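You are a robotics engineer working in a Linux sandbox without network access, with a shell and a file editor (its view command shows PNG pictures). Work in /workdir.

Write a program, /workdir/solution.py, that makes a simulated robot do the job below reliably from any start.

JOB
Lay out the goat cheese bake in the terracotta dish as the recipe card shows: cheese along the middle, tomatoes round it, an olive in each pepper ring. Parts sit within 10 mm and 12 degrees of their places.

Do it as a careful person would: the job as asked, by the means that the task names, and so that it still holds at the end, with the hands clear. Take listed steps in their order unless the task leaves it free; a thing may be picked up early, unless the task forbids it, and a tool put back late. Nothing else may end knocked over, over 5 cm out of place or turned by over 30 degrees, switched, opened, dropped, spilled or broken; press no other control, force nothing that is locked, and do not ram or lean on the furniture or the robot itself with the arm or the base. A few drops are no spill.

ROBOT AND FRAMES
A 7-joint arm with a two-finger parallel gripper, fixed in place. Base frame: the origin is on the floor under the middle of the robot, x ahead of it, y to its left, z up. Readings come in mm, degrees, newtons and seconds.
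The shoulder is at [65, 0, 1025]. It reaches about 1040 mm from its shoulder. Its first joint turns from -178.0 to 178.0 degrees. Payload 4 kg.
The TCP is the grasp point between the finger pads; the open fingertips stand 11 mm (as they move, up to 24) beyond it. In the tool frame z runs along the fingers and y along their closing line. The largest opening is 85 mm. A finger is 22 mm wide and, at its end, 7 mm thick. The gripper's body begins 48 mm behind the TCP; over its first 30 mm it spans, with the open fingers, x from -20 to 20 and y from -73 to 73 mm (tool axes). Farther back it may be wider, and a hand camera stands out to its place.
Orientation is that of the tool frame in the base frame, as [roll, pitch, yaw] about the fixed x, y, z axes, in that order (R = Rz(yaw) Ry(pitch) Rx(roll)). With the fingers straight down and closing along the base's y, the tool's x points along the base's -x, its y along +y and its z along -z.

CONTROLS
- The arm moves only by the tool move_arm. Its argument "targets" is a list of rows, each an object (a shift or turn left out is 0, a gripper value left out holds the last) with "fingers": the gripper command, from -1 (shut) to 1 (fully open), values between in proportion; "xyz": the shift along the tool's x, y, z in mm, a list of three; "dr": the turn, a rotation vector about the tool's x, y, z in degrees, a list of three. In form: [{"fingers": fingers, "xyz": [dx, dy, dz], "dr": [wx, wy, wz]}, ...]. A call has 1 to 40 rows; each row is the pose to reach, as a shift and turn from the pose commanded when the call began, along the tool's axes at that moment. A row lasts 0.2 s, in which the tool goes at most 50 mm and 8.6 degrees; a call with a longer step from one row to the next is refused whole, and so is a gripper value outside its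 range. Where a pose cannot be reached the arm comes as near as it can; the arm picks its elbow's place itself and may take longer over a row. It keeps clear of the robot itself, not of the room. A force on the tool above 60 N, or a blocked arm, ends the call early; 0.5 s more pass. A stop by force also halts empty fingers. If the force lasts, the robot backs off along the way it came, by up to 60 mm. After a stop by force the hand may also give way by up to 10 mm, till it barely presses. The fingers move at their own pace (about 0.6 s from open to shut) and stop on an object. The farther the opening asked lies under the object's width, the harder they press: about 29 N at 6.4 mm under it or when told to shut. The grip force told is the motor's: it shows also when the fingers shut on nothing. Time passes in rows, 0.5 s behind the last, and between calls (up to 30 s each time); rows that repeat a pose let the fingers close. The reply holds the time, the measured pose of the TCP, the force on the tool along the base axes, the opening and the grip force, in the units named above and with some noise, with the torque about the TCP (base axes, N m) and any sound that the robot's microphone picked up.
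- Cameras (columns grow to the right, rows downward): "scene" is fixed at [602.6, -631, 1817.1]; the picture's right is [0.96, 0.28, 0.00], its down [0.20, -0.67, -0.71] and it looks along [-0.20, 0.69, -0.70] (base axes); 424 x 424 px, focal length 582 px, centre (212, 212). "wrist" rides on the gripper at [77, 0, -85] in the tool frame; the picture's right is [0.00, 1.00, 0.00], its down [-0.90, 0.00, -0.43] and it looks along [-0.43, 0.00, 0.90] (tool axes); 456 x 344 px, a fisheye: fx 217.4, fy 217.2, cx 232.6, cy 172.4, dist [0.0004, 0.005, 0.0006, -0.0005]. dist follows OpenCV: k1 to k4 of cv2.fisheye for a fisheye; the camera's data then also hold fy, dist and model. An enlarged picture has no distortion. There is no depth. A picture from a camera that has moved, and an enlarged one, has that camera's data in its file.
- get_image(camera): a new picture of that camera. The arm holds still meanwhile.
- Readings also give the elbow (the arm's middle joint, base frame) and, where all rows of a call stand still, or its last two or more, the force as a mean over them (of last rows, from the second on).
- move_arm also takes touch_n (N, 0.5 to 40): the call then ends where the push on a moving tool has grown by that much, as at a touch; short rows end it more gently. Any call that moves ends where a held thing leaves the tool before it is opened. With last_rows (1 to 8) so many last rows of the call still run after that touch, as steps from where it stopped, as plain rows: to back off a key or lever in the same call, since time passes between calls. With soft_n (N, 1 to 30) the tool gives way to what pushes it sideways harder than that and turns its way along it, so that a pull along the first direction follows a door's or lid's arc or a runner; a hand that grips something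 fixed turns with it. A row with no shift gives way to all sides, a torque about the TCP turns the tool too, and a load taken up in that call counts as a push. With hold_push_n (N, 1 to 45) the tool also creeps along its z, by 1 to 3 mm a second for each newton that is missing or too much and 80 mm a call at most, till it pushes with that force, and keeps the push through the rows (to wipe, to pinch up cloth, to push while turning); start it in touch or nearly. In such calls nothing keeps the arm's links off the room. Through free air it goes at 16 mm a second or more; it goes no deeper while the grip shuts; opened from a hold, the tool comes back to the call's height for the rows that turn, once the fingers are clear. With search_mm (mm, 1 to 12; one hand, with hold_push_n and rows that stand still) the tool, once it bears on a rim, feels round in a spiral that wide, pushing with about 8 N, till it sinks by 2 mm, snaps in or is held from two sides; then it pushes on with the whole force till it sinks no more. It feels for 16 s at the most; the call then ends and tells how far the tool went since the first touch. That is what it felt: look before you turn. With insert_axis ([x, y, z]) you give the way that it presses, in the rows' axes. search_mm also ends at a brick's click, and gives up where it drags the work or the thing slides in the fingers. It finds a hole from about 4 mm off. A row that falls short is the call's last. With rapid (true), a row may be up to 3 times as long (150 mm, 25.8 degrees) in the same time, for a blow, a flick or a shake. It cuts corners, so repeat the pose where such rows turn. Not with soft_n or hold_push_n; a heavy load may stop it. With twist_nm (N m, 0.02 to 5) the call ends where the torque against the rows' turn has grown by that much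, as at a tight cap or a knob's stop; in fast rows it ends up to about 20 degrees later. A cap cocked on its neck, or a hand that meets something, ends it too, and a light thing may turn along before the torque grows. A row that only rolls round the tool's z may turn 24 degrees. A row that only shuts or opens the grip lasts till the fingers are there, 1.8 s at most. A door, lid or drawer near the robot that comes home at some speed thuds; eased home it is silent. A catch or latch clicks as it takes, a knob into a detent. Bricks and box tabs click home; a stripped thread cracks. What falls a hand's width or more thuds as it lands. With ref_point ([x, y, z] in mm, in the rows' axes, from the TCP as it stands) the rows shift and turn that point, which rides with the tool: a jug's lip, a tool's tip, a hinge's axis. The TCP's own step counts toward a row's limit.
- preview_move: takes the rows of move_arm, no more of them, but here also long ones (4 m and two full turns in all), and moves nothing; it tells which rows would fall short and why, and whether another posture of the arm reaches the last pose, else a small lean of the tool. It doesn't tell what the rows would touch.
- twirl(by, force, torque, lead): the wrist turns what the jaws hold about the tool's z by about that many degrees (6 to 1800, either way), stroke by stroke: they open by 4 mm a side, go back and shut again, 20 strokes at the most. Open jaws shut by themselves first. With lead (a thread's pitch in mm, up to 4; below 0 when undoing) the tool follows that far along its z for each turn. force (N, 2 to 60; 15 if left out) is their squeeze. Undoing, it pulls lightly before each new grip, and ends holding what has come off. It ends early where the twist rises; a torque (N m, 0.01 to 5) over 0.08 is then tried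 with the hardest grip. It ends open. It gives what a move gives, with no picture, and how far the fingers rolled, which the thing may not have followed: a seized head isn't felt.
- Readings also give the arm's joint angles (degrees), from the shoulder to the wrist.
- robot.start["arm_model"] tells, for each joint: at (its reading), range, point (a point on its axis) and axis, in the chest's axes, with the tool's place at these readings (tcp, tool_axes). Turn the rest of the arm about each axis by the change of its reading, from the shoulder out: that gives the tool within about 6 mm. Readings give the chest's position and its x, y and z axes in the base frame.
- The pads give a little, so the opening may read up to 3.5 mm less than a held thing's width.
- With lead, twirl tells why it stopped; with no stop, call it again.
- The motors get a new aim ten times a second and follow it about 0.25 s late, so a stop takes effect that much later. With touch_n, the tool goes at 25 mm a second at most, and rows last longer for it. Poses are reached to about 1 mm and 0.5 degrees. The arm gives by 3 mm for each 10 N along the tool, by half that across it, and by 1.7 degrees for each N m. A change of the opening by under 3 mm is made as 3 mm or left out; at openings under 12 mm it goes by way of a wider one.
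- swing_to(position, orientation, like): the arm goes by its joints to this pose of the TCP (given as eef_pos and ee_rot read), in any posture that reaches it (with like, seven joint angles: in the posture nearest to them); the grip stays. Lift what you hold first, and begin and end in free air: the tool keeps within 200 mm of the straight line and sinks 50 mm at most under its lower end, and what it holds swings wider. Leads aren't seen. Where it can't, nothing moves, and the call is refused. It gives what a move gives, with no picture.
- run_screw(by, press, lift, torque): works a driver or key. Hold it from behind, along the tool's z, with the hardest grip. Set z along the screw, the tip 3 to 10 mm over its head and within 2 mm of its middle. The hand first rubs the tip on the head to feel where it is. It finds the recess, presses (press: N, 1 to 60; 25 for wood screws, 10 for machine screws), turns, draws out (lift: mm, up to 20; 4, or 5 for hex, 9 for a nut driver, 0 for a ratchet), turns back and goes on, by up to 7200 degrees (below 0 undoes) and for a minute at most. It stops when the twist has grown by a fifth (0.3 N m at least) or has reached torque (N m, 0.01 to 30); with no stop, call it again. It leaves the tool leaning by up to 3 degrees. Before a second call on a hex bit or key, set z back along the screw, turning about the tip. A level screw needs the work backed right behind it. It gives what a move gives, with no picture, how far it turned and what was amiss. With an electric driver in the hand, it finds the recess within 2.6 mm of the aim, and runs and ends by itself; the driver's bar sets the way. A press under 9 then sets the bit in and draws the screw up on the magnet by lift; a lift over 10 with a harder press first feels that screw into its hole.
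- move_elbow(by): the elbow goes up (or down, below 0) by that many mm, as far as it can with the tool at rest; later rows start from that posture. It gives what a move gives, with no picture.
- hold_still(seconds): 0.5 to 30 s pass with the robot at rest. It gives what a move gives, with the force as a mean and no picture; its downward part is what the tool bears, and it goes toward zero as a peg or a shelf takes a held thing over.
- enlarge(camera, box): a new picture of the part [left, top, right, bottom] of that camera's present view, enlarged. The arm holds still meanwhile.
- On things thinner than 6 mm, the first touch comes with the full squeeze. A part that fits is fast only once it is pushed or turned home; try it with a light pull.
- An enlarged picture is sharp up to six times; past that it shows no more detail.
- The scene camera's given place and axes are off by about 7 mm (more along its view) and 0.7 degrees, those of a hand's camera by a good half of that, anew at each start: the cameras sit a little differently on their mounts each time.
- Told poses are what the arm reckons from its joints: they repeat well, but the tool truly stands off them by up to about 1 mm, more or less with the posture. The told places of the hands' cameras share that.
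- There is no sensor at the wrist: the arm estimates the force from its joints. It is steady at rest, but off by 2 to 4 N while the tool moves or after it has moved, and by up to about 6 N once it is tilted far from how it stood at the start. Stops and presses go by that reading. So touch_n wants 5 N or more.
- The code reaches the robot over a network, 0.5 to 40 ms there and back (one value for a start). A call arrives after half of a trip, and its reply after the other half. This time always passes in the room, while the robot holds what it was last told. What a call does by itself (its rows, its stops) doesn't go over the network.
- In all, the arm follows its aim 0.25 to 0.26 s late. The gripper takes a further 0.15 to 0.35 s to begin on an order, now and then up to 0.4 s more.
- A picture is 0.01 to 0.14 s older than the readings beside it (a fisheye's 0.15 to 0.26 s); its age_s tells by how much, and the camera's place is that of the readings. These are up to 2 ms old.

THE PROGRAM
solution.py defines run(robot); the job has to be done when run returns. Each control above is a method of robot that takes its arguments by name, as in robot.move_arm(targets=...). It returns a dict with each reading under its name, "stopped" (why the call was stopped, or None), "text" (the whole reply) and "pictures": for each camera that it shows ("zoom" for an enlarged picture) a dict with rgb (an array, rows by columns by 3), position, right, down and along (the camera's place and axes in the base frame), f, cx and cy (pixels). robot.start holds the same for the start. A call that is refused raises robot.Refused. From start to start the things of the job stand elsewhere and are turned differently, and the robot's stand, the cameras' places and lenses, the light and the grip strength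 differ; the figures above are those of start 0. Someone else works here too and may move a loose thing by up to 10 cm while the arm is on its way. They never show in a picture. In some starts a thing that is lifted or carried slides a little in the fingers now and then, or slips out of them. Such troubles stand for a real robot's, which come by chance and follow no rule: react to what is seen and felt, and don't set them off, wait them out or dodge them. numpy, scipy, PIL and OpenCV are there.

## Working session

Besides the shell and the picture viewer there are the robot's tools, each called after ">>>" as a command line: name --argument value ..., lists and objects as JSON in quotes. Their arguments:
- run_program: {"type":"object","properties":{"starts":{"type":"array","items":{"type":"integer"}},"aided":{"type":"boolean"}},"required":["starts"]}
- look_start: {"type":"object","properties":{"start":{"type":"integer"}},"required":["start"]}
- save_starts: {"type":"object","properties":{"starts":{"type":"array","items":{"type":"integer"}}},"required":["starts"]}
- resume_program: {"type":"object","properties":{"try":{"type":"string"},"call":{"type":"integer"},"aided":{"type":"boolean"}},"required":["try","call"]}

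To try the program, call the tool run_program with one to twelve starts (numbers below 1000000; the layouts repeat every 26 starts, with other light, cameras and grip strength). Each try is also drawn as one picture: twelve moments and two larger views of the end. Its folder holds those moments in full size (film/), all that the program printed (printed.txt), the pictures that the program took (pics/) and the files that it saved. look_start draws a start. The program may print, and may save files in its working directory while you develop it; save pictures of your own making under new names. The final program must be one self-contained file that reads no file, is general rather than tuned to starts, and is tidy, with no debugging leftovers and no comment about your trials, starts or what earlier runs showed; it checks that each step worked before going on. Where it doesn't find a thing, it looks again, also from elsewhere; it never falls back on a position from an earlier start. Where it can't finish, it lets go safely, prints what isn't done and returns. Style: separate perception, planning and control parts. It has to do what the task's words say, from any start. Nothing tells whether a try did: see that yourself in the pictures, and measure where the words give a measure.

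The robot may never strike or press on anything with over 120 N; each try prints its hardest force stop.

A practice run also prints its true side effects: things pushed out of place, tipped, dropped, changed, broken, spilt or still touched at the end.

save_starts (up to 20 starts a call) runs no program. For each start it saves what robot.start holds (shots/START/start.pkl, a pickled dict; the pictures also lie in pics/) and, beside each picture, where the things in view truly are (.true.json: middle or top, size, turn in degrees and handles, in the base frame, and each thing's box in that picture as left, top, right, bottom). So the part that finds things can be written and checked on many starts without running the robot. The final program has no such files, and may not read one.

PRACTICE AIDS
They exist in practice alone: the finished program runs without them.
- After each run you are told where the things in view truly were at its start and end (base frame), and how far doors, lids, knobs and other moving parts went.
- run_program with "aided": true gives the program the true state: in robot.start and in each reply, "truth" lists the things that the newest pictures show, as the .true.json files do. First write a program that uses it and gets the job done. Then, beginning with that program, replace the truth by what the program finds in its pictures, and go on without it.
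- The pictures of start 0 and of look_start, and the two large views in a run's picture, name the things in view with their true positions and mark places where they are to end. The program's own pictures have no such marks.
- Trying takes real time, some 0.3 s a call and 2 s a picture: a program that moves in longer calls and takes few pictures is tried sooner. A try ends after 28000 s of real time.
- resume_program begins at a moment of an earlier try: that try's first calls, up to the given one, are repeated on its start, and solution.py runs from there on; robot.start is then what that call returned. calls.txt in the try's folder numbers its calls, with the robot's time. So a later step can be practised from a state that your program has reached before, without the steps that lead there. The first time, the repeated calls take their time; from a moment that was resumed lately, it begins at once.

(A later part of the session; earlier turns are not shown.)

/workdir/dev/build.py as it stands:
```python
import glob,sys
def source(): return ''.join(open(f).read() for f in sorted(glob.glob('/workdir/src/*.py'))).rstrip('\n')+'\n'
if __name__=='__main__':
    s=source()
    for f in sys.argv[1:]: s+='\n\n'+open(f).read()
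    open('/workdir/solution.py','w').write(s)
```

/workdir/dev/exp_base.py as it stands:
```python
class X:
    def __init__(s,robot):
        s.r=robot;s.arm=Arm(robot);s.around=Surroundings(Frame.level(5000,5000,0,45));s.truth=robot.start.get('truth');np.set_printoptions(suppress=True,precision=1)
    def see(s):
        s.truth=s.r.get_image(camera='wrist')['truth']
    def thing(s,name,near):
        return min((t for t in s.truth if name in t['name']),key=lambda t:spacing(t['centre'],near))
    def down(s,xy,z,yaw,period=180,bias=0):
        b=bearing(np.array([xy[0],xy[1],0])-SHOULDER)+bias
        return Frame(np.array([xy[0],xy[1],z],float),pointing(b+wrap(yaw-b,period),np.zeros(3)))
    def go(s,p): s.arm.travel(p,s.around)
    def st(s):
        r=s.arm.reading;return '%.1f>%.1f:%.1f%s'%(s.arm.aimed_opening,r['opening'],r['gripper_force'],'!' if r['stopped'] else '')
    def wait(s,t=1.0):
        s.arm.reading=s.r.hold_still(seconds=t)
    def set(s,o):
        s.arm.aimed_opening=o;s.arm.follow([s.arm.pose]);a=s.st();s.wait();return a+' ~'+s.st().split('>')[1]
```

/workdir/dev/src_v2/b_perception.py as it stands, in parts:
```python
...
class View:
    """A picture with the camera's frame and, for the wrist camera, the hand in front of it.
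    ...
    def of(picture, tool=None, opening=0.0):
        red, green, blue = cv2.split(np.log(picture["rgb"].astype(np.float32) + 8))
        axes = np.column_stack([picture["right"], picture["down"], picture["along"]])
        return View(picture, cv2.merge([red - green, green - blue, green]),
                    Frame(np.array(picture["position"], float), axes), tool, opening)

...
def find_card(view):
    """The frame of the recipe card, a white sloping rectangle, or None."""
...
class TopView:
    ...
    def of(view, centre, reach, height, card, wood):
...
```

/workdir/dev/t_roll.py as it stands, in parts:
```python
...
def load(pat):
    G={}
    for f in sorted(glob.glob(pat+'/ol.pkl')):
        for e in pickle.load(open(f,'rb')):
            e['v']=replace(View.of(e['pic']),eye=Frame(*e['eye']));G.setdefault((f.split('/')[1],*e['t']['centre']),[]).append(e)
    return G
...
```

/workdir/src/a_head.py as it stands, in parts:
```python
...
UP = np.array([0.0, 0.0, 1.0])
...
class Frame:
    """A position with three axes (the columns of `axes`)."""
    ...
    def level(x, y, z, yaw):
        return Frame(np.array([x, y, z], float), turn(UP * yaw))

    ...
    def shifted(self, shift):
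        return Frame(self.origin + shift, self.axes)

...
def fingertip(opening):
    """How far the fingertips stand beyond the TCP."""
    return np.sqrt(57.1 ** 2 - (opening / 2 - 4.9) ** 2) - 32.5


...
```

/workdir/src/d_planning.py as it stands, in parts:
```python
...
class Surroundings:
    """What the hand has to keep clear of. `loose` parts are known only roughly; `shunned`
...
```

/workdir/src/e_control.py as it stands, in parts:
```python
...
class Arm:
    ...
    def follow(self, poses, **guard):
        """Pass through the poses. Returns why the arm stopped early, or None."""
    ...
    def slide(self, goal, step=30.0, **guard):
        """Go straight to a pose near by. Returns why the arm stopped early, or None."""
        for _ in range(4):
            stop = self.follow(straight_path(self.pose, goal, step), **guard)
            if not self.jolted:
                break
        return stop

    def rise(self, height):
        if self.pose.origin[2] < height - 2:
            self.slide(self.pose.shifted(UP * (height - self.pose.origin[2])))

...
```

```bash
cd /workdir; for d in runs/036*; do echo "== $d"; cat $d/trace.txt; done
```

```text
== runs/036_start14
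33.1 | 1.5s 35.7:13.8 > 0.7s 35.7:14.1 | 2.2s 36.0:10.5 > 0.7s 36.0:11.2 | 1.5s 35.7:8.0 > 0.7s 35.7:8.3 | 2.0s 35.7:11.5 > 0.7s 35.7:11.6 | 1.6s 35.7:8.3 > 0.7s 35.7:8.9 | 2.0s 36.0:12.5 > 0.7s 36.0:12.0 | 1.5s 35.7:9.0 > 0.7s 35.7:9.3 | 1.5s 35.7:11.4 > 0.7s 35.7:11.7 | 1.5s 35.7:9.2 > 0.7s 35.7:8.7 | 2.2s 36.0:12.2 > 0.7s 36.0:12.3 | 2.0s 35.7:11.1 > 0.7s 35.7:10.8 | 2.2s 36.0:10.5 > 0.7s 36.0:11.1 | 1.5s 35.7:11.4 > 0.6s 35.7:10.7 | 2.0s 36.0:12.2 > 0.7s 36.0:12.3
31.5 | 2.2s 34.5:10.9 > 0.7s 34.5:11.2 | 2.2s 34.5:11.6 > 0.7s 34.5:11.4 | 2.0s 33.9:11.5 > 0.8s 33.9:11.5 | 2.2s 34.5:12.1 > 0.7s 34.5:12.6 | 2.0s 33.9:11.6 > 0.7s 33.9:11.8 | 2.1s 34.5:12.2 > 0.7s 34.5:12.0 | 2.0s 33.9:11.6 > 0.7s 33.9:11.2 | 2.2s 34.5:12.0 > 0.7s 34.5:12.2 | 2.3s 34.5:11.6 > 0.7s 34.5:11.6 | 2.2s 34.5:12.4 > 0.7s 34.5:11.9 | 1.5s 34.5:7.8 > 0.7s 34.5:7.5 | 2.0s 34.5:12.2 > 0.7s 34.5:11.7 | 2.2s 34.5:11.9 > 0.7s 34.5:11.9 | 2.2s 34.5:11.6 > 0.7s 34.5:11.2
30 | 2.2s 33.1:15.5 > 0.7s 33.1:15.3 | 2.4s 33.1:16.0 > 0.7s 33.1:15.5 | 2.2s 32.8:14.7 > 0.8s 32.8:14.3 | 2.0s 33.1:15.4 > 0.7s 33.1:15.0 | 2.2s 33.1:15.3 > 0.7s 33.1:14.9 | 2.2s 33.1:14.9 > 0.7s 33.1:15.1 | 2.2s 33.6:14.8 > 0.6s 33.6:14.1 | 1.7s 33.6:18.1 > 0.7s 33.6:18.9 | 1.5s 33.1:17.1 > 0.7s 33.1:17.3 | 2.0s 33.6:15.5 > 0.7s 33.6:15.9 | 1.9s 33.1:15.8 > 0.7s 33.1:16.3 | 2.0s 33.1:15.0 > 0.7s 33.1:14.8 | 2.0s 33.6:15.5 > 0.7s 33.6:15.7 | 2.2s 33.6:14.7 > 0.7s 33.6:14.6
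pre | 2.3s 34.8:12.4 > 0.7s 34.8:12.0 | 1.7s 35.1:13.2 > 0.7s 35.1:13.5 | 2.0s 35.1:12.1 > 0.7s 35.1:11.8 | 2.0s 35.7:12.2 > 0.7s 35.7:12.7 | 1.6s 35.1:11.2 > 0.7s 35.1:10.9 | 2.0s 35.1:11.4 > 0.7s 35.1:11.7 | 1.5s 35.1:12.2 > 0.7s 35.1:12.1 | 1.7s 35.1:11.9 > 0.7s 35.1:11.6 | 2.0s 35.1:11.2 > 0.7s 35.1:11.3 | 2.0s 35.7:12.5 > 0.7s 35.7:12.5 | 1.5s 35.1:11.1 > 0.7s 35.1:11.6 | 1.7s 35.7:12.1 > 0.7s 35.7:12.4 | 1.5s 35.1:11.3 > 0.7s 35.1:11.1 | 1.5s 35.7:12.2 > 0.7s 35.7:11.9
mov | 2.2s 35.1:13.8 > 0.7s 35.1:14.4 | 1.7s 35.1:14.9 > 0.7s 35.1:14.8 | 1.7s 35.1:8.6 > 0.7s 35.1:8.9 | 2.3s 35.1:11.6 > 0.7s 35.1:11.3 | 2.3s 35.1:11.5 > 0.7s 35.1:11.7 | 2.2s 34.8:11.1 > 0.7s 34.8:11.1 | 1.9s 35.1:11.7 > 0.7s 35.1:12.2 | 2.2s 35.1:12.0 > 0.7s 35.1:11.4 | 2.2s 34.8:11.7 > 0.7s 34.8:11.3 | 2.6s 35.1:9.6 > 0.7s 35.1:9.8 | 1.7s 35.1:8.8 > 0.7s 35.1:8.9 | 1.9s 35.1:11.7 > 0.7s 35.1:11.5 | 1.7s 35.1:9.5 > 0.7s 35.1:9.0 | 1.9s 35.1:11.5 > 0.7s 35.1:11.2
ramp | 3.5s 34.8:9.2 > 0.7s 34.8:9.4 | 3.2s 34.8:7.9 > 0.7s 34.8:7.6 | 3.4s 34.8:9.9 > 0.7s 34.8:9.9 | 3.2s 34.5:10.1 > 0.7s 34.8:10.3 | 3.0s 29.6:0.2 > 0.5s 31.9:0.1! | BROKEN
== runs/036_start17
33.1 | 1.7s 35.7:13.2 > 0.7s 35.7:13.9 | 1.8s 36.0:13.8 > 0.7s 36.0:13.1 | 2.2s 35.7:11.3 > 0.8s 35.7:11.1 | 2.0s 35.7:11.8 > 0.7s 35.7:11.3 | 2.0s 35.7:11.5 > 0.7s 35.7:11.1 | 1.8s 35.7:10.3 > 0.7s 36.0:9.7 | 2.3s 35.7:11.3 > 0.7s 35.7:11.2 | 1.7s 35.7:10.1 > 0.8s 35.7:9.5 | 1.5s 35.7:8.2 > 0.7s 35.7:8.2 | 2.0s 35.7:11.8 > 0.7s 35.7:11.8 | 2.1s 35.7:11.1 > 0.7s 35.7:11.5 | 2.2s 35.1:10.3 > 0.8s 35.1:10.6 | 1.5s 35.1:10.7 > 0.7s 35.1:11.1 | 2.4s 35.1:11.0 > 0.8s 35.1:10.8
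31.5 | 2.1s 34.5:13.5 > 0.7s 34.5:13.3 | 2.2s 33.6:11.5 > 0.8s 33.6:10.9 | 1.7s 33.1:10.3 > 0.7s 33.1:9.6 | 2.2s 33.9:10.2 > 0.7s 33.9:10.4 | 2.4s 33.6:7.4 > 0.7s 33.6:7.1 | 2.6s 31.6:1.3! > 0.7s 31.3:2.0 | BROKEN
30 | 2.2s 32.5:12.7 > 0.7s 32.5:12.1 | 1.8s 32.8:13.3 > 0.7s 32.8:13.6 | 2.0s 32.5:10.2 > 0.8s 32.5:10.7 | 2.2s 32.8:10.8 > 0.7s 32.8:11.3 | 2.0s 32.5:10.3 > 0.7s 32.5:10.4 | 1.7s 32.8:11.0 > 0.7s 32.8:11.0 | 2.3s 32.5:10.3 > 0.7s 32.5:9.6 | 2.2s 32.8:11.7 > 0.8s 32.8:11.7 | 2.2s 32.5:11.1 > 0.8s 32.5:11.8 | 2.2s 32.5:12.8 > 0.7s 32.5:13.1 | 2.2s 32.5:10.9 > 0.7s 32.5:10.4 | 2.3s 32.8:10.6 > 0.7s 32.8:10.2 | 2.2s 32.8:11.3 > 0.8s 32.8:11.3 | 2.1s 32.8:12.1 > 0.7s 32.8:11.4
pre | 2.1s 34.8:9.2 > 0.7s 34.8:8.7 | 2.3s 35.1:11.5 > 0.7s 35.1:11.2 | 1.6s 35.1:8.6 > 0.7s 35.1:8.5 | 1.6s 35.1:11.5 > 0.7s 35.1:11.2 | 1.6s 34.8:8.4 > 0.7s 34.8:8.4 | 2.1s 35.1:11.4 > 0.7s 35.1:11.3 | 1.6s 35.1:8.5 > 0.7s 35.1:9.1 | 2.1s 35.1:11.7 > 0.7s 35.1:11.3 | 1.6s 35.1:8.1 > 0.7s 35.1:8.5 | 1.4s 35.1:11.7 > 0.7s 35.1:11.4 | 1.5s 34.8:11.1 > 0.7s 34.8:11.2 | 2.2s 34.8:10.6 > 0.7s 34.8:10.2 | 1.9s 34.8:7.5 > 0.7s 34.8:7.6 | 2.1s 41.5:2.0! > 0.7s 32.5:1.0 | BROKEN
== runs/036_start5
33.1 | 2.0s 35.6:10.7 > 0.7s 35.6:10.9 | 2.1s 36.0:11.6 > 0.7s 36.0:11.9 | 2.2s 36.0:11.8 > 0.8s 36.0:11.9 | 2.1s 36.0:11.5 > 0.7s 36.0:12.1 | 2.2s 35.6:11.2 > 0.7s 35.6:12.0 | 2.0s 36.4:12.3 > 0.7s 36.4:11.7 | 2.2s 36.0:10.8 > 0.8s 36.0:10.1 | 2.2s 36.0:12.1 > 0.7s 36.0:11.9 | 2.0s 36.0:11.1 > 0.7s 36.0:11.6 | 2.0s 36.0:11.6 > 0.8s 36.0:12.0 | 2.0s 35.6:10.7 > 0.7s 35.6:11.0 | 2.3s 36.0:13.0 > 0.7s 36.0:13.8 | 2.0s 35.3:10.7 > 0.7s 35.3:11.1 | 2.2s 36.0:11.1 > 0.7s 36.0:11.1
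31.5 | 2.1s 35.3:17.7 > 0.7s 35.3:17.8 | 2.2s 34.7:13.8 > 0.7s 34.7:14.3 | 2.0s 34.4:11.6 > 0.7s 34.4:11.6 | 2.3s 34.7:15.6 > 0.7s 34.7:14.9 | 1.7s 34.4:14.3 > 0.7s 34.4:14.3 | 2.0s 34.7:11.7 > 0.7s 34.7:11.7 | 2.3s 34.4:11.2 > 0.7s 34.4:11.2 | 2.0s 34.7:14.6 > 0.7s 34.7:14.7 | 1.5s 34.7:11.5 > 0.7s 34.7:11.7 | 2.2s 34.7:14.9 > 0.8s 34.7:14.9 | 2.2s 34.7:12.8 > 0.7s 34.7:13.2 | 2.1s 34.7:14.9 > 0.7s 34.7:14.8 | 2.2s 34.7:12.2 > 0.7s 34.7:12.1 | 2.0s 34.7:13.8 > 0.7s 34.7:13.1
30 | 2.1s 32.8:15.6 > 0.7s 33.1:13.4 | 2.0s 33.1:14.5 > 0.7s 33.1:15.1 | 1.5s 33.1:15.2 > 0.7s 33.1:14.8 | 2.0s 33.1:14.8 > 0.8s 33.1:14.1 | 2.0s 33.1:11.1 > 0.7s 33.1:11.0 | 2.1s 33.7:15.4 > 0.7s 33.7:14.9 | 2.2s 32.8:10.8 > 0.8s 32.8:11.0 | 2.2s 32.8:11.6 > 0.7s 32.8:11.8 | 2.1s 32.8:10.4 > 0.7s 32.8:11.2 | 2.0s 32.8:11.5 > 0.7s 32.8:11.6 | 1.5s 32.8:11.4 > 0.7s 32.8:10.9 | 2.1s 32.8:11.4 > 0.7s 32.8:11.6 | 2.0s 32.8:11.5 > 0.7s 32.8:11.1 | 2.0s 33.1:11.7 > 0.7s 33.1:11.8
pre | 1.6s 35.3:12.1 > 0.7s 35.3:12.1 | 1.5s 35.6:13.4 > 0.8s 35.6:13.5 | 1.5s 35.3:11.8 > 0.7s 35.3:11.6 | 1.7s 35.6:12.3 > 0.7s 35.6:12.1 | 1.5s 34.7:11.9 > 0.7s 34.7:11.7 | 1.7s 35.3:9.5 > 0.7s 35.3:9.4 | 1.5s 35.3:8.4 > 0.8s 35.3:7.8 | 1.5s 35.3:12.0 > 0.8s 35.3:11.7 | 1.5s 35.3:7.7 > 0.7s 35.3:7.6 | 2.0s 35.3:12.1 > 0.7s 35.3:11.9 | 1.5s 35.3:7.7 > 0.7s 35.3:8.2 | 1.5s 35.3:12.4 > 0.7s 35.3:11.3 | 1.4s 35.3:8.4 > 0.7s 35.3:8.1 | 1.5s 35.3:11.6 > 0.8s 35.3:11.3
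== runs/036_start6
33.1 | 2.0s 35.6:12.0 > 0.8s 35.6:11.7 | 2.1s 36.4:12.7 > 0.7s 36.4:12.7 | 2.3s 36.0:11.9 > 0.7s 36.0:12.2 | 2.0s 36.0:11.8 > 0.7s 36.0:11.9 | 2.0s 36.0:11.6 > 0.8s 36.0:12.1 | 2.2s 36.4:12.1 > 0.8s 36.4:12.5 | 2.0s 36.0:11.5 > 0.8s 36.0:11.9 | 2.1s 36.0:12.5 > 0.7s 36.0:11.7 | 2.0s 35.6:11.2 > 0.7s 35.6:11.1 | 2.0s 36.4:11.8 > 0.8s 36.4:12.3 | 2.2s 35.6:11.4 > 0.8s 35.6:11.2 | 2.1s 36.0:12.2 > 0.7s 36.0:12.2 | 2.1s 35.6:12.2 > 0.7s 35.6:11.8 | 2.2s 36.0:11.9 > 0.7s 36.0:11.9
31.5 | 2.1s 34.8:13.9 > 0.7s 34.8:14.1 | 2.0s 34.8:12.1 > 0.7s 34.8:12.6 | 2.0s 34.4:11.5 > 0.8s 34.4:11.4 | 2.3s 34.8:12.7 > 0.7s 34.8:12.3 | 2.1s 34.8:12.3 > 0.7s 34.8:12.4 | 2.0s 34.4:12.6 > 0.7s 34.4:11.8 | 2.2s 34.4:11.7 > 0.8s 34.4:11.8 | 2.0s 34.8:12.2 > 0.8s 34.8:12.5 | 2.1s 34.8:12.1 > 0.7s 34.8:12.5 | 2.1s 34.8:15.3 > 0.7s 34.8:15.5 | 2.0s 34.4:11.9 > 0.7s 34.4:12.0 | 2.0s 34.8:12.4 > 0.8s 34.8:11.9 | 2.2s 34.8:14.9 > 0.8s 34.8:15.1 | 2.1s 34.8:12.2 > 0.7s 34.8:12.7
30 | 2.2s 33.5:15.0 > 0.8s 33.5:15.9 | 2.2s 33.2:14.9 > 0.8s 33.2:15.2 | 2.1s 33.2:15.5 > 0.7s 33.2:15.9 | 2.1s 33.2:15.3 > 0.7s 33.2:15.6 | 2.0s 33.2:14.9 > 0.7s 33.2:15.7 | 2.0s 33.5:15.7 > 0.8s 33.5:16.0 | 1.5s 33.2:15.5 > 0.8s 33.2:15.0 | 2.1s 33.5:15.6 > 0.7s 33.2:14.8 | 2.1s 33.2:16.3 > 0.7s 33.2:15.4 | 2.0s 33.5:16.0 > 0.7s 33.5:15.7 | 2.2s 32.8:14.0 > 0.8s 32.8:14.4 | 2.2s 33.2:12.1 > 0.8s 33.2:12.2 | 2.2s 32.8:12.0 > 0.8s 32.8:11.9 | 2.3s 33.2:11.9 > 0.7s 33.2:12.2
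pre | 2.1s 35.2:11.0 > 0.7s 35.2:11.3 | 2.0s 35.6:12.3 > 0.8s 35.6:12.1 | 1.6s 35.2:11.8 > 0.7s 35.2:11.8 | 1.5s 35.6:12.6 > 0.8s 35.6:12.7 | 1.6s 35.2:12.1 > 0.7s 35.2:11.9 | 2.0s 35.6:11.9 > 0.8s 35.6:12.5 | 2.0s 35.2:12.2 > 0.8s 35.2:12.1 | 1.6s 35.6:12.1 > 0.7s 35.6:11.7 | 2.0s 35.2:11.2 > 0.8s 35.2:11.4 | 1.6s 35.6:12.2 > 0.7s 35.6:12.4 | 2.0s 35.6:12.6 > 0.8s 35.6:12.2 | 1.8s 35.6:12.1 > 0.7s 35.6:11.7 | 2.1s 35.6:11.9 > 0.7s 35.6:12.1 | 2.0s 36.0:12.4 > 0.7s 36.0:12.0
```

```bash
cd /workdir; ls runs/036_start6 runs/036_start6/film runs/036_start6/pics | head -60; python3 - <<'EOF'
import pickle,json
d=json.load(open('/workdir/shots/17/pics/000_scene.true.json')) if False else None
import glob
f=glob.glob('/workdir/shots/17/pics/*scene*.true.json')[0]
T=json.load(open(f))
T=T if isinstance(T,list) else T.get('things',T)
for t in T:
    if 'tomato' in t['name']: print(t)
EOF
```

```text
runs/036_start6:
calls.txt
film
film.png
pics
printed.txt
solution.py
trace.txt

runs/036_start6/film:
00_0s.png
01_19s.png
02_43s.png
03_60s.png
04_80s.png
05_97s.png
06_123s.png
07_148s.png
08_175s.png
09_206s.png
10_257s.png
11_293s.png

runs/036_start6/pics:
000_scene.json
000_scene.png
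000_wrist.json
000_wrist.png
004_wrist.json
004_wrist.png
006_wrist.json
006_wrist.png
065_wrist.json
065_wrist.png
067_wrist.json
067_wrist.png
125_wrist.json
125_wrist.png
127_wrist.json
127_wrist.png
183_wrist.json
183_wrist.png
185_wrist.json
185_wrist.png
{'name': 'plum tomato', 'centre': [-16.0, 611.0, 760.0], 'size': [63.0, 39.0, 33.0], 'yaw': 49.0, 'tilt': 0, 'foot_top_z': [744.0, 777.0], 'box': [190, 112, 207, 123]}
{'name': 'plum tomato', 'centre': [49.0, 548.0, 760.0], 'size': [63.0, 39.0, 33.0], 'yaw': 55.0, 'tilt': 0, 'foot_top_z': [744.0, 777.0], 'box': [193, 125, 211, 137]}
{'name': 'plum tomato', 'centre': [44.0, 672.0, 760.0], 'size': [63.0, 39.0, 33.0], 'yaw': 52.0, 'tilt': 0, 'foot_top_z': [744.0, 777.0], 'box': [214, 110, 231, 121]}
{'name': 'plum tomato', 'centre': [108.0, 609.0, 760.0], 'size': [63.0, 39.0, 33.0], 'yaw': 39.0, 'tilt': 0, 'foot_top_z': [744.0, 777.0], 'box': [218, 123, 237, 135]}
{'name': 'plum tomato', 'centre': [103.0, 733.0, 760.0], 'size': [63.0, 39.0, 33.0], 'yaw': 41.0, 'tilt': 0, 'foot_top_z': [744.0, 777.0], 'box': [237, 109, 255, 119]}
{'name': 'plum tomato', 'centre': [167.0, 670.0, 760.0], 'size': [63.0, 39.0, 33.0], 'yaw': 55.0, 'tilt': 0, 'foot_top_z': [744.0, 777.0], 'box': [243, 121, 261, 132]}
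```

View /workdir/runs/036_start6/film.png

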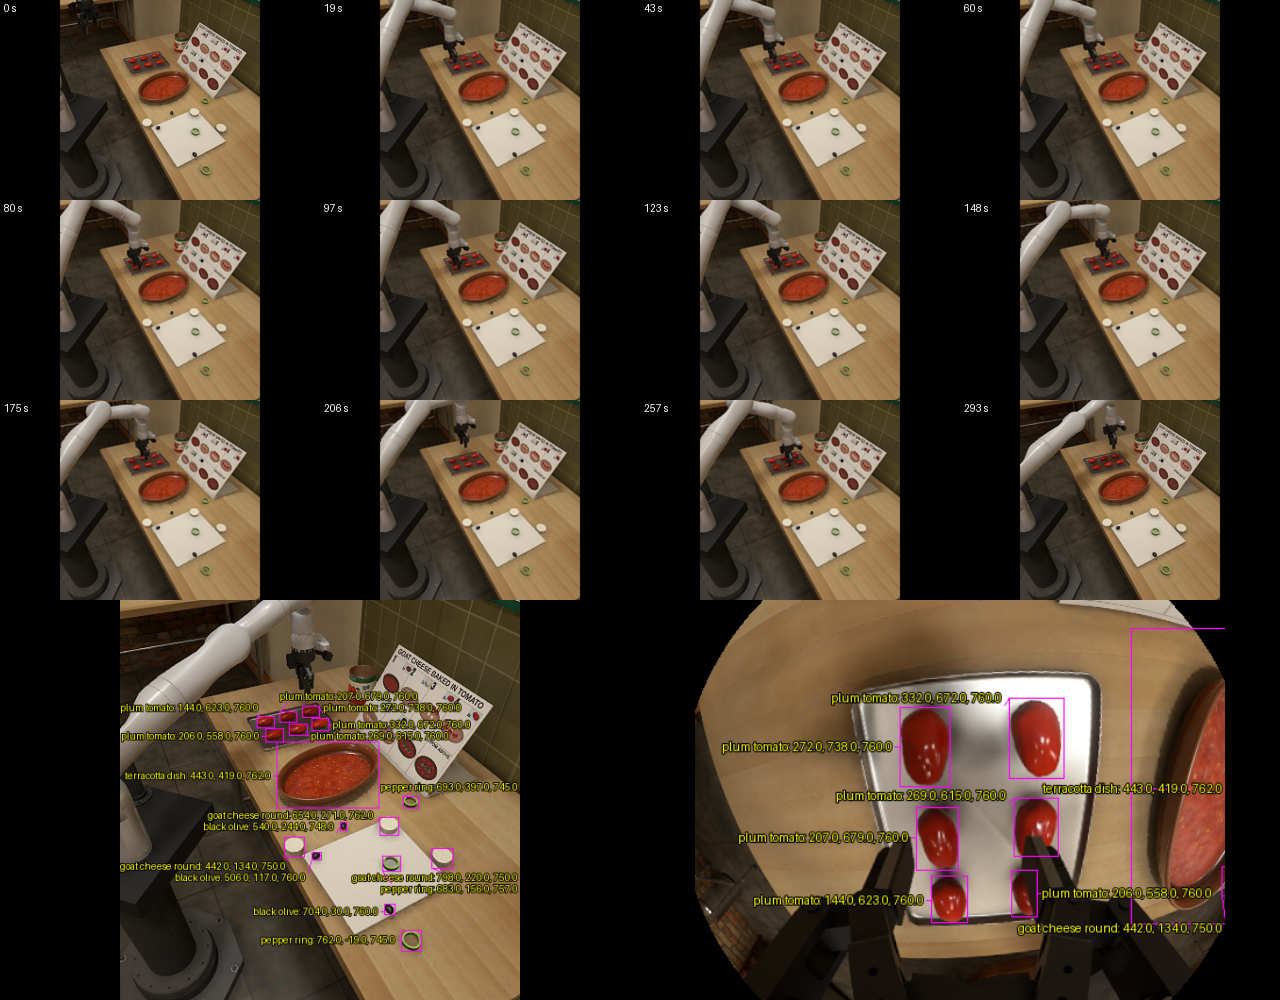

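```bash
cd /workdir; cat > dev/exp17.py <<'EOF'
import time
def run(robot):
    x=X(robot);arm=x.arm;arm.rise(1075);rng=np.random.default_rng(1)
    card=find_card(View.of(robot.start['pictures']['scene']));x.around=Surroundings(card)
    T=robot.start['truth'];log=open('trace.txt','w')
    items=[t for t in T if 'tomato' in t['name']];aim=35.5
    def rows(o,moves,**kw):
        t0=arm.reading['clock'];arm.aimed_opening=o
        arm.reading=r=robot.move_arm(targets=[{'fingers':o/42.5-1,'xyz':[0,0,m]} for m in moves],**kw)
        return '%.1fs %.1f:%.1f%s'%(r['clock']-t0,r['opening'],r['gripper_force'],'!'*bool(r['stopped']))
    def nap(s): time.sleep(s);return ''
    S=[('movsleep',4,lambda:rows(aim,[4])+nap(2)),
       ('keepmoving',4,lambda:rows(aim,[4,1.5,4,1.5,4,1.5,4,1.5,4])),
       ('touch',0,lambda:rows(aim,[0],touch_n=30)),
       ('rapid',0,lambda:rows(aim,[0],rapid=True)),
       ('soft',0,lambda:rows(aim,[0],soft_n=25)),
       ('base',0,lambda:rows(aim,[0]))]
    for k,t in enumerate(items):
      try:
        w=38.5
        def at(t,low): return x.down(t['centre'],t['foot_top_z'][0]+low+fingertip(w),t['yaw'])
        arm.aimed_opening=w+16;x.go(at(t,9).shifted(UP*100))
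        for _ in range(2):
            x.see();t=x.thing(t['name'],t['centre']);p=at(t,9);x.go(p.shifted(UP*60))
        arm.slide(p,8);name,up,close=S[k];out=[]
        for n in range(12):
            arm.aimed_opening=w+16;arm.follow([at(t,9+up)@Frame.level(*rng.uniform(-1,1,2),0,rng.uniform(-1,1))])
            a=close();b=rows(aim,[0]);c=rows(aim,[0]);out.append(a+' > '+b+' > '+c)
            if arm.reading['gripper_force']<2 and arm.opening<aim+.6: out.append('BROKEN');break
        print(name,'\n   ','\n    '.join(out),file=log,flush=True)
        rows(w+16,[0]*3);arm.slide(p.shifted(UP*100),20)
      except (Trouble,robot.Refused) as e: print(k,e,file=log,flush=True);arm.rise(880)
EOF
python3 dev/build.py dev/exp_base.py dev/exp17.py
```

```text
(no output)
```

>>> run_program --starts '[14,15]' --aided true

```text
start 14: the program ran to its end; ended at 356 s after 326 calls; force stops 0; side effects: bake tomato broken; picture: runs/037_start14/film.png
truly, at the start (base frame, mm): terracotta dish middle [496.0, 82.0, 762.0], turned -89.0 degrees; plum tomato middle [363.0, 489.0, 760.0], turned 5.0 degrees; plum tomato middle [366.0, 399.0, 760.0], turned 12.0 degrees; plum tomato middle [447.0, 492.0, 760.0], turned 9.0 degrees; plum tomato middle [451.0, 402.0, 760.0], turned -4.0 degrees; plum tomato middle [532.0, 496.0, 760.0], turned -2.0 degrees; plum tomato middle [536.0, 406.0, 760.0], turned 11.0 degrees; goat cheese round middle [300.0, 38.0, 750.0], turned 136.0 degrees; pepper ring middle [294.0, -155.0, 751.0], turned 28.0 degrees; black olive middle [296.0, -316.0, 748.0], turned 26.0 degrees; goat cheese round middle [556.0, -382.0, 750.0], turned -95.0 degrees; pepper ring middle [440.0, -286.0, 757.0], turned 171.0 degrees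; black olive middle [425.0, -172.0, 760.0], turned 133.0 degrees; goat cheese round middle [564.0, -188.0, 762.0], turned -132.0 degrees; pepper ring middle [481.0, -407.0, 745.0], turned 98.0 degrees; black olive middle [322.0, -363.0, 748.0], turned -175.0 degrees
truly, at the end (base frame, mm): terracotta dish middle [496.0, 82.0, 762.0], turned -89.0 degrees; plum tomato middle [361.0, 489.0, 760.0], turned 2.0 degrees; plum tomato middle [364.0, 400.0, 760.0], turned 12.0 degrees; plum tomato middle [447.0, 491.0, 760.0], turned 9.0 degrees; plum tomato middle [451.0, 402.0, 760.0], turned -4.0 degrees; plum tomato middle [531.0, 495.0, 760.0], turned -3.0 degrees; plum tomato middle [534.0, 405.0, 760.0], turned 11.0 degrees; goat cheese round middle [300.0, 38.0, 750.0], turned 136.0 degrees; pepper ring middle [294.0, -155.0, 751.0], turned 28.0 degrees; black olive middle [296.0, -316.0, 748.0], turned 26.0 degrees; goat cheese round middle [556.0, -382.0, 750.0], turned -95.0 degrees; pepper ring middle [440.0, -286.0, 757.0], turned 171.0 degrees; black olive middle [425.0, -172.0, 760.0], turned 133.0 degrees; goat cheese round middle [564.0, -188.0, 762.0], turned -132.0 degrees; pepper ring middle [481.0, -407.0, 745.0], turned 98.0 degrees; black olive middle [322.0, -363.0, 748.0], turned -175.0 degrees

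start 15: the program ran to its end; ended at 248 s after 204 calls; force stops 0; side effects: bake tomato broken; bake tomato broken; picture: runs/037_start15/film.png
truly, at the start (base frame, mm): terracotta dish middle [410.0, 368.0, 762.0], turned -40.0 degrees; plum tomato middle [94.0, 617.0, 760.0], turned 38.0 degrees; plum tomato middle [146.0, 544.0, 760.0], turned 45.0 degrees; plum tomato middle [164.0, 666.0, 760.0], turned 42.0 degrees; plum tomato middle [216.0, 593.0, 760.0], turned 29.0 degrees; plum tomato middle [233.0, 715.0, 760.0], turned 30.0 degrees; plum tomato middle [285.0, 642.0, 760.0], turned 44.0 degrees; goat cheese round middle [359.0, 145.0, 750.0], turned -34.0 degrees; pepper ring middle [655.0, 194.0, 757.0], turned 106.0 degrees; black olive middle [620.0, 150.0, 760.0], turned -101.0 degrees; goat cheese round middle [533.0, 94.0, 762.0], turned -153.0 degrees; pepper ring middle [263.0, 211.0, 745.0], turned 123.0 degrees; black olive middle [430.0, 91.0, 748.0], turned 116.0 degrees; goat cheese round middle [740.0, 184.0, 750.0], turned 14.0 degrees; pepper ring middle [666.0, -60.0, 757.0], turned -160.0 degrees; black olive middle [795.0, 2.0, 749.0], turned 47.0 degrees
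truly, at the end (base frame, mm): terracotta dish middle [410.0, 368.0, 762.0], turned -40.0 degrees; plum tomato middle [93.0, 617.0, 760.0], turned 37.0 degrees; plum tomato middle [143.0, 541.0, 760.0], turned 45.0 degrees; plum tomato middle [164.0, 666.0, 760.0], turned 42.0 degrees; plum tomato middle [216.0, 592.0, 760.0], turned 29.0 degrees; plum tomato middle [233.0, 715.0, 760.0], turned 30.0 degrees; plum tomato middle [285.0, 642.0, 760.0], turned 44.0 degrees; goat cheese round middle [359.0, 145.0, 750.0], turned -34.0 degrees; pepper ring middle [655.0, 194.0, 757.0], turned 106.0 degrees; black olive middle [620.0, 150.0, 760.0], turned -101.0 degrees; goat cheese round middle [533.0, 94.0, 762.0], turned -153.0 degrees; pepper ring middle [263.0, 211.0, 745.0], turned 123.0 degrees; black olive middle [430.0, 91.0, 748.0], turned 116.0 degrees; goat cheese round middle [740.0, 184.0, 750.0], turned 14.0 degrees; pepper ring middle [666.0, -60.0, 757.0], turned -160.0 degrees; black olive middle [795.0, 2.0, 749.0], turned 47.0 degrees
```

```bash
cd /workdir; for d in runs/037*; do echo "== $d"; cat $d/trace.txt; done
```

```text
== runs/037_start14
movsleep 
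    1.2s 36.8:5.1 > 2.7s 36.8:5.1 > 0.7s 36.8:5.0
    1.2s 37.1:4.9 > 2.7s 37.1:5.5 > 0.7s 37.1:5.1
    1.2s 37.1:4.4 > 2.8s 37.1:4.3 > 0.7s 37.1:3.9
    1.2s 37.1:4.1 > 2.7s 37.1:4.9 > 0.7s 37.1:4.4
    1.2s 37.1:3.8 > 2.7s 37.1:3.9 > 0.7s 37.1:3.8
    1.2s 37.1:4.4 > 2.7s 37.1:4.4 > 0.7s 37.1:4.7
    1.2s 37.1:5.4 > 2.7s 37.1:5.2 > 0.7s 37.1:5.6
    1.2s 32.8:27.1 > 2.5s 36.5:0.0! > 0.7s 36.5:0.1
    1.2s 35.7:0.2 > 2.7s 35.7:0.0 > 0.7s 35.7:0.0
    BROKEN
keepmoving 
    2.3s 37.1:4.9 > 0.7s 37.1:4.3 > 0.7s 37.1:5.2
    2.3s 37.1:4.4 > 0.7s 37.1:4.7 > 0.7s 37.1:4.6
    2.5s 37.1:4.2 > 0.7s 37.1:4.6 > 0.7s 37.1:4.9
    2.3s 37.1:4.3 > 0.7s 37.1:4.5 > 0.7s 37.1:4.2
    2.3s 37.1:4.4 > 0.7s 37.1:4.5 > 0.7s 37.1:4.6
    2.3s 36.8:6.2 > 0.8s 36.8:5.9 > 0.7s 36.8:6.0
    2.4s 36.8:6.4 > 0.7s 36.8:6.2 > 0.7s 36.8:6.1
    2.3s 37.1:4.6 > 0.7s 37.1:4.7 > 0.7s 37.1:5.0
    2.4s 37.1:4.8 > 0.7s 37.1:4.6 > 0.7s 37.1:4.6
    2.3s 37.1:4.5 > 0.7s 37.1:4.9 > 0.7s 37.1:4.4
    2.3s 37.1:4.0 > 0.7s 37.1:4.0 > 0.7s 37.1:4.1
    2.3s 37.1:4.8 > 0.7s 37.1:5.0 > 0.7s 37.1:5.0
touch 
    1.1s 36.8:3.4 > 0.7s 36.8:3.6 > 0.7s 36.8:3.7
    1.1s 37.1:4.3 > 0.6s 37.1:4.6 > 0.8s 37.1:5.4
    1.1s 37.1:4.2 > 0.7s 37.1:4.6 > 0.7s 37.1:4.0
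    1.1s 37.1:4.9 > 0.7s 37.1:4.4 > 0.7s 37.1:4.4
    0.9s 37.1:3.7 > 0.7s 37.1:4.1 > 0.7s 37.1:3.9
    1.1s 37.1:4.2 > 0.7s 37.1:4.3 > 0.7s 37.1:4.3
    1.1s 37.1:4.6 > 0.7s 37.1:4.0 > 0.8s 37.1:3.8
    1.1s 37.1:4.3 > 0.7s 37.1:3.9 > 0.7s 37.1:3.9
    1.1s 37.1:3.8 > 0.7s 37.1:4.5 > 0.7s 37.1:4.2
    1.1s 37.1:4.7 > 0.7s 37.1:4.0 > 0.7s 37.1:4.6
    0.9s 37.1:4.5 > 0.7s 37.1:4.1 > 0.7s 37.1:4.7
    1.3s 37.1:4.0 > 0.7s 37.1:3.8 > 0.7s 37.1:4.4
rapid 
    1.1s 37.1:4.2 > 0.7s 37.1:4.2 > 0.7s 37.1:3.9
    1.1s 37.1:4.4 > 0.7s 37.1:4.2 > 0.7s 37.1:4.1
    1.1s 37.1:4.3 > 0.8s 37.1:4.7 > 0.6s 37.1:4.5
    1.1s 36.8:6.3 > 0.7s 36.8:6.5 > 0.7s 36.8:6.2
    1.1s 37.1:5.9 > 0.7s 37.1:5.9 > 0.7s 37.1:5.3
    1.1s 37.1:4.5 > 0.7s 37.1:4.9 > 0.7s 37.1:4.7
    1.1s 37.1:5.2 > 0.7s 37.1:4.1 > 0.7s 37.1:4.4
    1.1s 36.8:5.7 > 0.8s 36.8:6.6 > 0.6s 36.8:6.5
    1.1s 37.1:5.7 > 0.7s 37.1:5.8 > 0.7s 37.1:5.4
    1.1s 37.1:4.3 > 0.7s 37.1:4.5 > 0.7s 37.1:4.5
    1.1s 37.1:4.1 > 0.7s 37.1:3.7 > 0.7s 37.1:4.3
    1.1s 37.1:4.6 > 0.7s 37.1:4.9 > 0.7s 37.1:4.4
soft 
    1.1s 37.1:4.5 > 0.7s 37.1:4.5 > 0.7s 37.1:4.0
    1.1s 37.1:3.9 > 0.7s 37.1:4.3 > 0.7s 37.1:4.6
    1.1s 37.1:4.6 > 0.7s 37.1:4.8 > 0.7s 37.1:4.5
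    1.1s 37.1:4.4 > 0.7s 37.1:5.1 > 0.8s 37.1:4.2
    1.3s 37.1:4.5 > 0.7s 37.1:4.0 > 0.7s 37.1:4.1
    1.1s 37.1:4.8 > 0.7s 37.1:4.3 > 0.7s 37.1:3.9
    1.1s 37.1:4.3 > 0.7s 37.1:3.9 > 0.7s 37.1:4.0
    1.1s 37.1:4.5 > 0.7s 37.1:4.3 > 0.7s 37.1:4.0
    1.2s 37.1:4.1 > 0.7s 37.1:4.3 > 0.7s 37.1:4.2
    1.1s 37.1:4.8 > 0.7s 37.1:4.4 > 0.7s 37.1:4.6
    1.1s 36.8:6.1 > 0.7s 36.8:5.8 > 0.7s 36.8:6.3
    1.3s 36.8:5.8 > 0.7s 36.5:5.9 > 0.7s 36.5:6.2
base 
    1.1s 36.8:7.0 > 0.7s 36.8:7.8 > 0.7s 36.8:7.7
    1.3s 36.8:6.3 > 0.7s 36.8:6.4 > 0.7s 36.8:6.5
    1.1s 37.1:5.1 > 0.7s 36.8:4.7 > 0.7s 36.8:4.9
    1.2s 37.1:4.9 > 0.7s 37.1:5.3 > 0.7s 37.1:4.7
    1.1s 37.1:4.6 > 0.7s 37.1:4.6 > 0.7s 37.1:4.1
    1.1s 37.1:5.0 > 0.7s 37.1:4.6 > 0.7s 37.1:5.5
    1.1s 36.8:6.5 > 0.7s 36.8:6.7 > 0.7s 36.8:7.4
    1.1s 36.8:5.2 > 0.7s 37.1:5.0 > 0.7s 37.1:5.4
    1.1s 37.1:4.9 > 0.7s 37.1:5.3 > 0.7s 37.1:4.9
    1.1s 37.1:4.6 > 0.7s 37.1:5.1 > 0.7s 37.1:5.0
    1.3s 36.8:6.2 > 0.7s 36.8:6.9 > 0.7s 36.8:6.5
    1.3s 36.8:8.1 > 0.7s 36.8:7.0 > 0.7s 36.8:7.2
== runs/037_start15
movsleep 
    1.2s 36.5:3.4 > 2.7s 36.5:3.2 > 0.7s 36.5:3.5
    1.2s 36.9:6.0 > 2.7s 36.9:6.2 > 0.7s 36.9:6.0
    1.2s 37.2:4.4 > 2.7s 37.2:4.9 > 0.7s 37.2:4.9
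    1.2s 37.2:3.6 > 2.7s 37.2:4.0 > 0.7s 37.2:3.5
    1.2s 36.9:3.0 > 2.7s 36.9:3.0 > 0.7s 36.9:2.8
    1.2s 37.2:4.7 > 2.7s 37.2:3.4 > 0.7s 37.2:4.2
    1.2s 37.2:3.8 > 2.7s 37.2:3.9 > 0.7s 37.2:3.4
    1.2s 36.9:5.7 > 2.7s 36.9:5.5 > 0.7s 36.9:6.1
    1.1s 37.2:5.3 > 2.8s 37.2:4.8 > 0.7s 37.2:5.0
    1.2s 37.2:3.5 > 2.7s 37.2:3.4 > 0.7s 37.2:3.2
    1.2s 36.9:3.9 > 2.7s 36.9:3.9 > 0.7s 36.9:3.8
    1.2s 36.9:3.7 > 2.7s 36.9:3.1 > 0.7s 36.9:2.8
keepmoving 
    2.4s 36.9:3.4 > 0.7s 36.9:3.5 > 0.7s 36.9:3.9
    2.3s 37.2:4.0 > 0.7s 36.9:3.6 > 0.7s 36.9:4.4
    2.3s 36.9:3.4 > 0.7s 36.9:3.4 > 0.7s 36.9:3.4
    2.3s 37.2:3.7 > 0.7s 37.2:4.3 > 0.7s 37.2:4.4
    2.4s 37.2:3.9 > 0.7s 37.2:4.0 > 0.6s 37.2:3.6
    2.3s 36.9:3.7 > 0.7s 36.9:3.9 > 0.7s 36.9:3.9
    2.3s 37.2:3.8 > 0.7s 37.2:4.2 > 0.7s 37.2:3.7
    2.3s 36.9:3.3 > 0.7s 36.9:3.2 > 0.7s 36.9:2.7
    2.3s 36.9:3.3 > 0.7s 36.9:2.9 > 0.7s 36.9:3.9
    2.3s 37.2:4.4 > 0.7s 37.2:3.7 > 0.7s 37.2:4.1
    2.3s 37.2:4.3 > 0.7s 37.2:4.2 > 0.7s 37.2:4.1
    2.4s 36.9:6.4 > 0.6s 36.9:5.8 > 0.8s 36.9:6.4
touch 
    1.3s 36.9:3.8 > 0.7s 36.9:4.4 > 0.7s 36.9:4.7
    1.1s 37.2:4.7 > 0.7s 37.2:4.5 > 0.7s 37.2:4.4
    1.1s 36.9:3.9 > 0.7s 36.9:3.3 > 0.8s 36.9:3.7
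    1.0s 36.9:3.5 > 0.7s 36.9:3.0 > 0.8s 36.9:3.1
    1.1s 36.9:4.1 > 0.7s 36.9:4.3 > 0.7s 36.9:4.5
    1.1s 36.9:3.4 > 0.7s 36.9:3.5 > 0.7s 36.9:3.2
    1.1s 36.9:3.7 > 0.7s 36.9:3.7 > 0.7s 36.9:4.2
    1.1s 37.2:3.7 > 0.7s 37.2:3.6 > 0.7s 37.2:3.4
    1.1s 36.9:3.5 > 0.7s 36.9:4.5 > 0.7s 36.9:3.7
    1.3s 37.2:3.8 > 0.7s 37.2:4.2 > 0.7s 37.2:3.8
    1.1s 36.9:3.2 > 0.7s 36.9:3.1 > 0.7s 36.9:3.3
    1.1s 37.2:4.5 > 0.7s 37.2:4.2 > 0.8s 37.2:4.4
rapid 
    1.1s 34.8:31.3 > 0.8s 45.6:0.0! > 0.7s 35.9:0.0
    BROKEN
4 the arm did not get there
base 
    2.0s 35.1:0.2! > 0.8s 35.1:0.6 > 0.6s 35.1:0.1
    BROKEN
```

```bash
cd /workdir; cat > dev/exp18.py <<'EOF'
import time,pickle
def run(robot):
    x=X(robot);arm=x.arm;arm.rise(1075);rng=np.random.default_rng(1)
    card=find_card(View.of(robot.start['pictures']['scene']));x.around=Surroundings(card)
    T=robot.start['truth'];log=open('trace.txt','w');D=[]
    items=[t for t in T if 'tomato' in t['name']]
    def rows(o,moves,**kw):
        t0=arm.reading['clock'];arm.aimed_opening=o
        arm.reading=r=robot.move_arm(targets=[{'fingers':o/42.5-1,'xyz':[0,0,m]} for m in moves],**kw)
        return '%.1fs %.1f:%.1f%s'%(r['clock']-t0,r['opening'],r['gripper_force'],'!'*bool(r['stopped']))
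    def pic():
        r=robot.get_image(camera='wrist');p=r['pictures']['wrist'];return dict(rgb=p['rgb'],age=p.get('age_s'),clock=r.get('clock'),text=r['text'][:200])
    for k,t in enumerate(items[:4]):
      try:
        w=38.5
        def at(t,low): return x.down(t['centre'],t['foot_top_z'][0]+low+fingertip(w),t['yaw'])
        arm.aimed_opening=w+16;x.go(at(t,9).shifted(UP*100))
        for _ in range(2):
            x.see();t=x.thing(t['name'],t['centre']);p=at(t,9);x.go(p.shifted(UP*60))
        arm.slide(p,8);out=[];aim=(33.1,35.5)[k%2]
        for n in range(3):
            arm.aimed_opening=w+16;arm.follow([at(t,9+12)@Frame.level(0,(0,3,0)[n],0,(0,0,7)[n])])
            x.wait(.5);first=pic();a=rows(aim,[12]);t0=arm.reading['clock'];P=[]
            for i in range(18): P.append(pic());time.sleep(.06)
            b=rows(aim,[0]);c=rows(aim,[0]);out.append(a+' > '+b+' > '+c);D.append(dict(k=k,n=n,aim=aim,t0=t0,P=P,first=first,last=pic(),op=arm.opening,s=out[-1]))
            if arm.reading['gripper_force']<2 and arm.opening<aim+.6: out.append('BROKEN');break
        print(aim,'\n   ','\n    '.join(out),file=log,flush=True);pickle.dump(D,open('d.pkl','wb'))
        rows(w+16,[0]*3);arm.slide(p.shifted(UP*100),20)
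      except (Trouble,robot.Refused) as e: print(k,e,file=log,flush=True);arm.rise(880)
EOF
python3 dev/build.py dev/exp_base.py dev/exp18.py
```

```text
(no output)
```

>>> run_program --starts '[15]' --aided true

```text
start 15: the program ran to its end; ended at 117 s after 310 calls; force stops 0; side effects: bake tomato broken; picture: runs/038_start15/film.png
truly, at the start (base frame, mm): terracotta dish middle [410.0, 368.0, 762.0], turned -40.0 degrees; plum tomato middle [94.0, 617.0, 760.0], turned 38.0 degrees; plum tomato middle [146.0, 544.0, 760.0], turned 45.0 degrees; plum tomato middle [164.0, 666.0, 760.0], turned 42.0 degrees; plum tomato middle [216.0, 593.0, 760.0], turned 29.0 degrees; plum tomato middle [233.0, 715.0, 760.0], turned 30.0 degrees; plum tomato middle [285.0, 642.0, 760.0], turned 44.0 degrees; goat cheese round middle [359.0, 145.0, 750.0], turned -34.0 degrees; pepper ring middle [655.0, 194.0, 757.0], turned 106.0 degrees; black olive middle [620.0, 150.0, 760.0], turned -101.0 degrees; goat cheese round middle [533.0, 94.0, 762.0], turned -153.0 degrees; pepper ring middle [263.0, 211.0, 745.0], turned 123.0 degrees; black olive middle [430.0, 91.0, 748.0], turned 116.0 degrees; goat cheese round middle [740.0, 184.0, 750.0], turned 14.0 degrees; pepper ring middle [666.0, -60.0, 757.0], turned -160.0 degrees; black olive middle [795.0, 2.0, 749.0], turned 47.0 degrees
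truly, at the end (base frame, mm): terracotta dish middle [410.0, 368.0, 762.0], turned -40.0 degrees; plum tomato middle [112.0, 576.0, 760.0], turned 32.0 degrees; plum tomato middle [160.0, 533.0, 760.0], turned 46.0 degrees; plum tomato middle [164.0, 674.0, 760.0], turned 34.0 degrees; plum tomato middle [216.0, 591.0, 760.0], turned 26.0 degrees; plum tomato middle [233.0, 715.0, 760.0], turned 30.0 degrees; plum tomato middle [285.0, 642.0, 760.0], turned 44.0 degrees; goat cheese round middle [359.0, 145.0, 750.0], turned -34.0 degrees; pepper ring middle [655.0, 194.0, 757.0], turned 106.0 degrees; black olive middle [620.0, 150.0, 760.0], turned -101.0 degrees; goat cheese round middle [533.0, 94.0, 762.0], turned -153.0 degrees; pepper ring middle [263.0, 211.0, 745.0], turned 123.0 degrees; black olive middle [430.0, 91.0, 748.0], turned 116.0 degrees; goat cheese round middle [740.0, 184.0, 750.0], turned 14.0 degrees; pepper ring middle [666.0, -60.0, 757.0], turned -160.0 degrees; black olive middle [795.0, 2.0, 749.0], turned 47.0 degrees
```

```bash
cd /workdir; for d in runs/038*; do echo "== $d"; cat $d/trace.txt; done; python3 - <<'EOF'
import pickle,cv2,numpy as np
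D=pickle.load(open('/workdir/runs/038_start15/d.pkl','rb'))
d=D[0];print(d['t0'],[(p['age'],p['clock']) for p in d['P']][:5],d['P'][0]['text'])
im=np.hstack([d['first']['rgb'],d['P'][0]['rgb'],d['last']['rgb']]);cv2.imwrite('/workdir/view/a.png',im[...,::-1])
EOF
grep -n get_image runs/038_start15/calls.txt | sed -n 3,24p | tr '\n' ' '
```

```text
== runs/038_start15
33.1 
    1.4s 35.1:13.3 > 2.0s 35.5:8.9 > 0.7s 35.5:8.9
    1.2s 34.8:13.2 > 2.0s 34.8:4.6 > 0.7s 34.8:4.9
    1.2s 35.1:6.5 > 2.0s 35.1:5.9 > 0.7s 35.1:6.5
35.5 
    1.2s 33.2:25.5 > 1.8s 37.2:0.1! > 0.7s 37.2:0.1
    1.2s 35.5:1.0 > 2.0s 35.5:0.6 > 0.7s 35.5:0.6
    BROKEN
33.1 
    1.2s 35.1:12.6 > 2.0s 35.5:8.5 > 0.7s 35.5:8.9
    1.2s 35.5:13.9 > 2.0s 35.5:11.2 > 0.7s 35.5:11.5
    1.2s 35.9:11.1 > 2.1s 35.9:10.4 > 0.7s 35.9:10.7
35.5 
    1.2s 36.5:5.8 > 2.0s 36.5:5.7 > 0.7s 36.5:5.6
    1.2s 36.9:5.5 > 2.0s 36.9:5.9 > 0.7s 36.9:5.7
    1.4s 37.2:7.5 > 2.0s 37.2:5.6 > 0.7s 37.2:5.7
19.8 [(0.226, None), (0.24, None), (0.243, None), (0.246, None), (0.249, None)] taken
12:12 18.4 s get_image 14:14 19.8 s get_image 15:15 19.8 s get_image 16:16 19.9 s get_image 17:17 20.0 s get_image 18:18 20.0 s get_image 19:19 20.1 s get_image 20:20 20.2 s get_image 21:21 20.3 s get_image 22:22 20.3 s get_image 23:23 20.4 s get_image 24:24 20.5 s get_image 25:25 20.6 s get_image 26:26 20.6 s get_image 27:27 20.7 s get_image 28:28 20.8 s get_image 29:29 20.9 s get_image 30:30 20.9 s get_image 31:31 21.0 s get_image 34:34 22.5 s get_image 37:37 24.6 s get_image 39:39 25.8 s get_image 
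```

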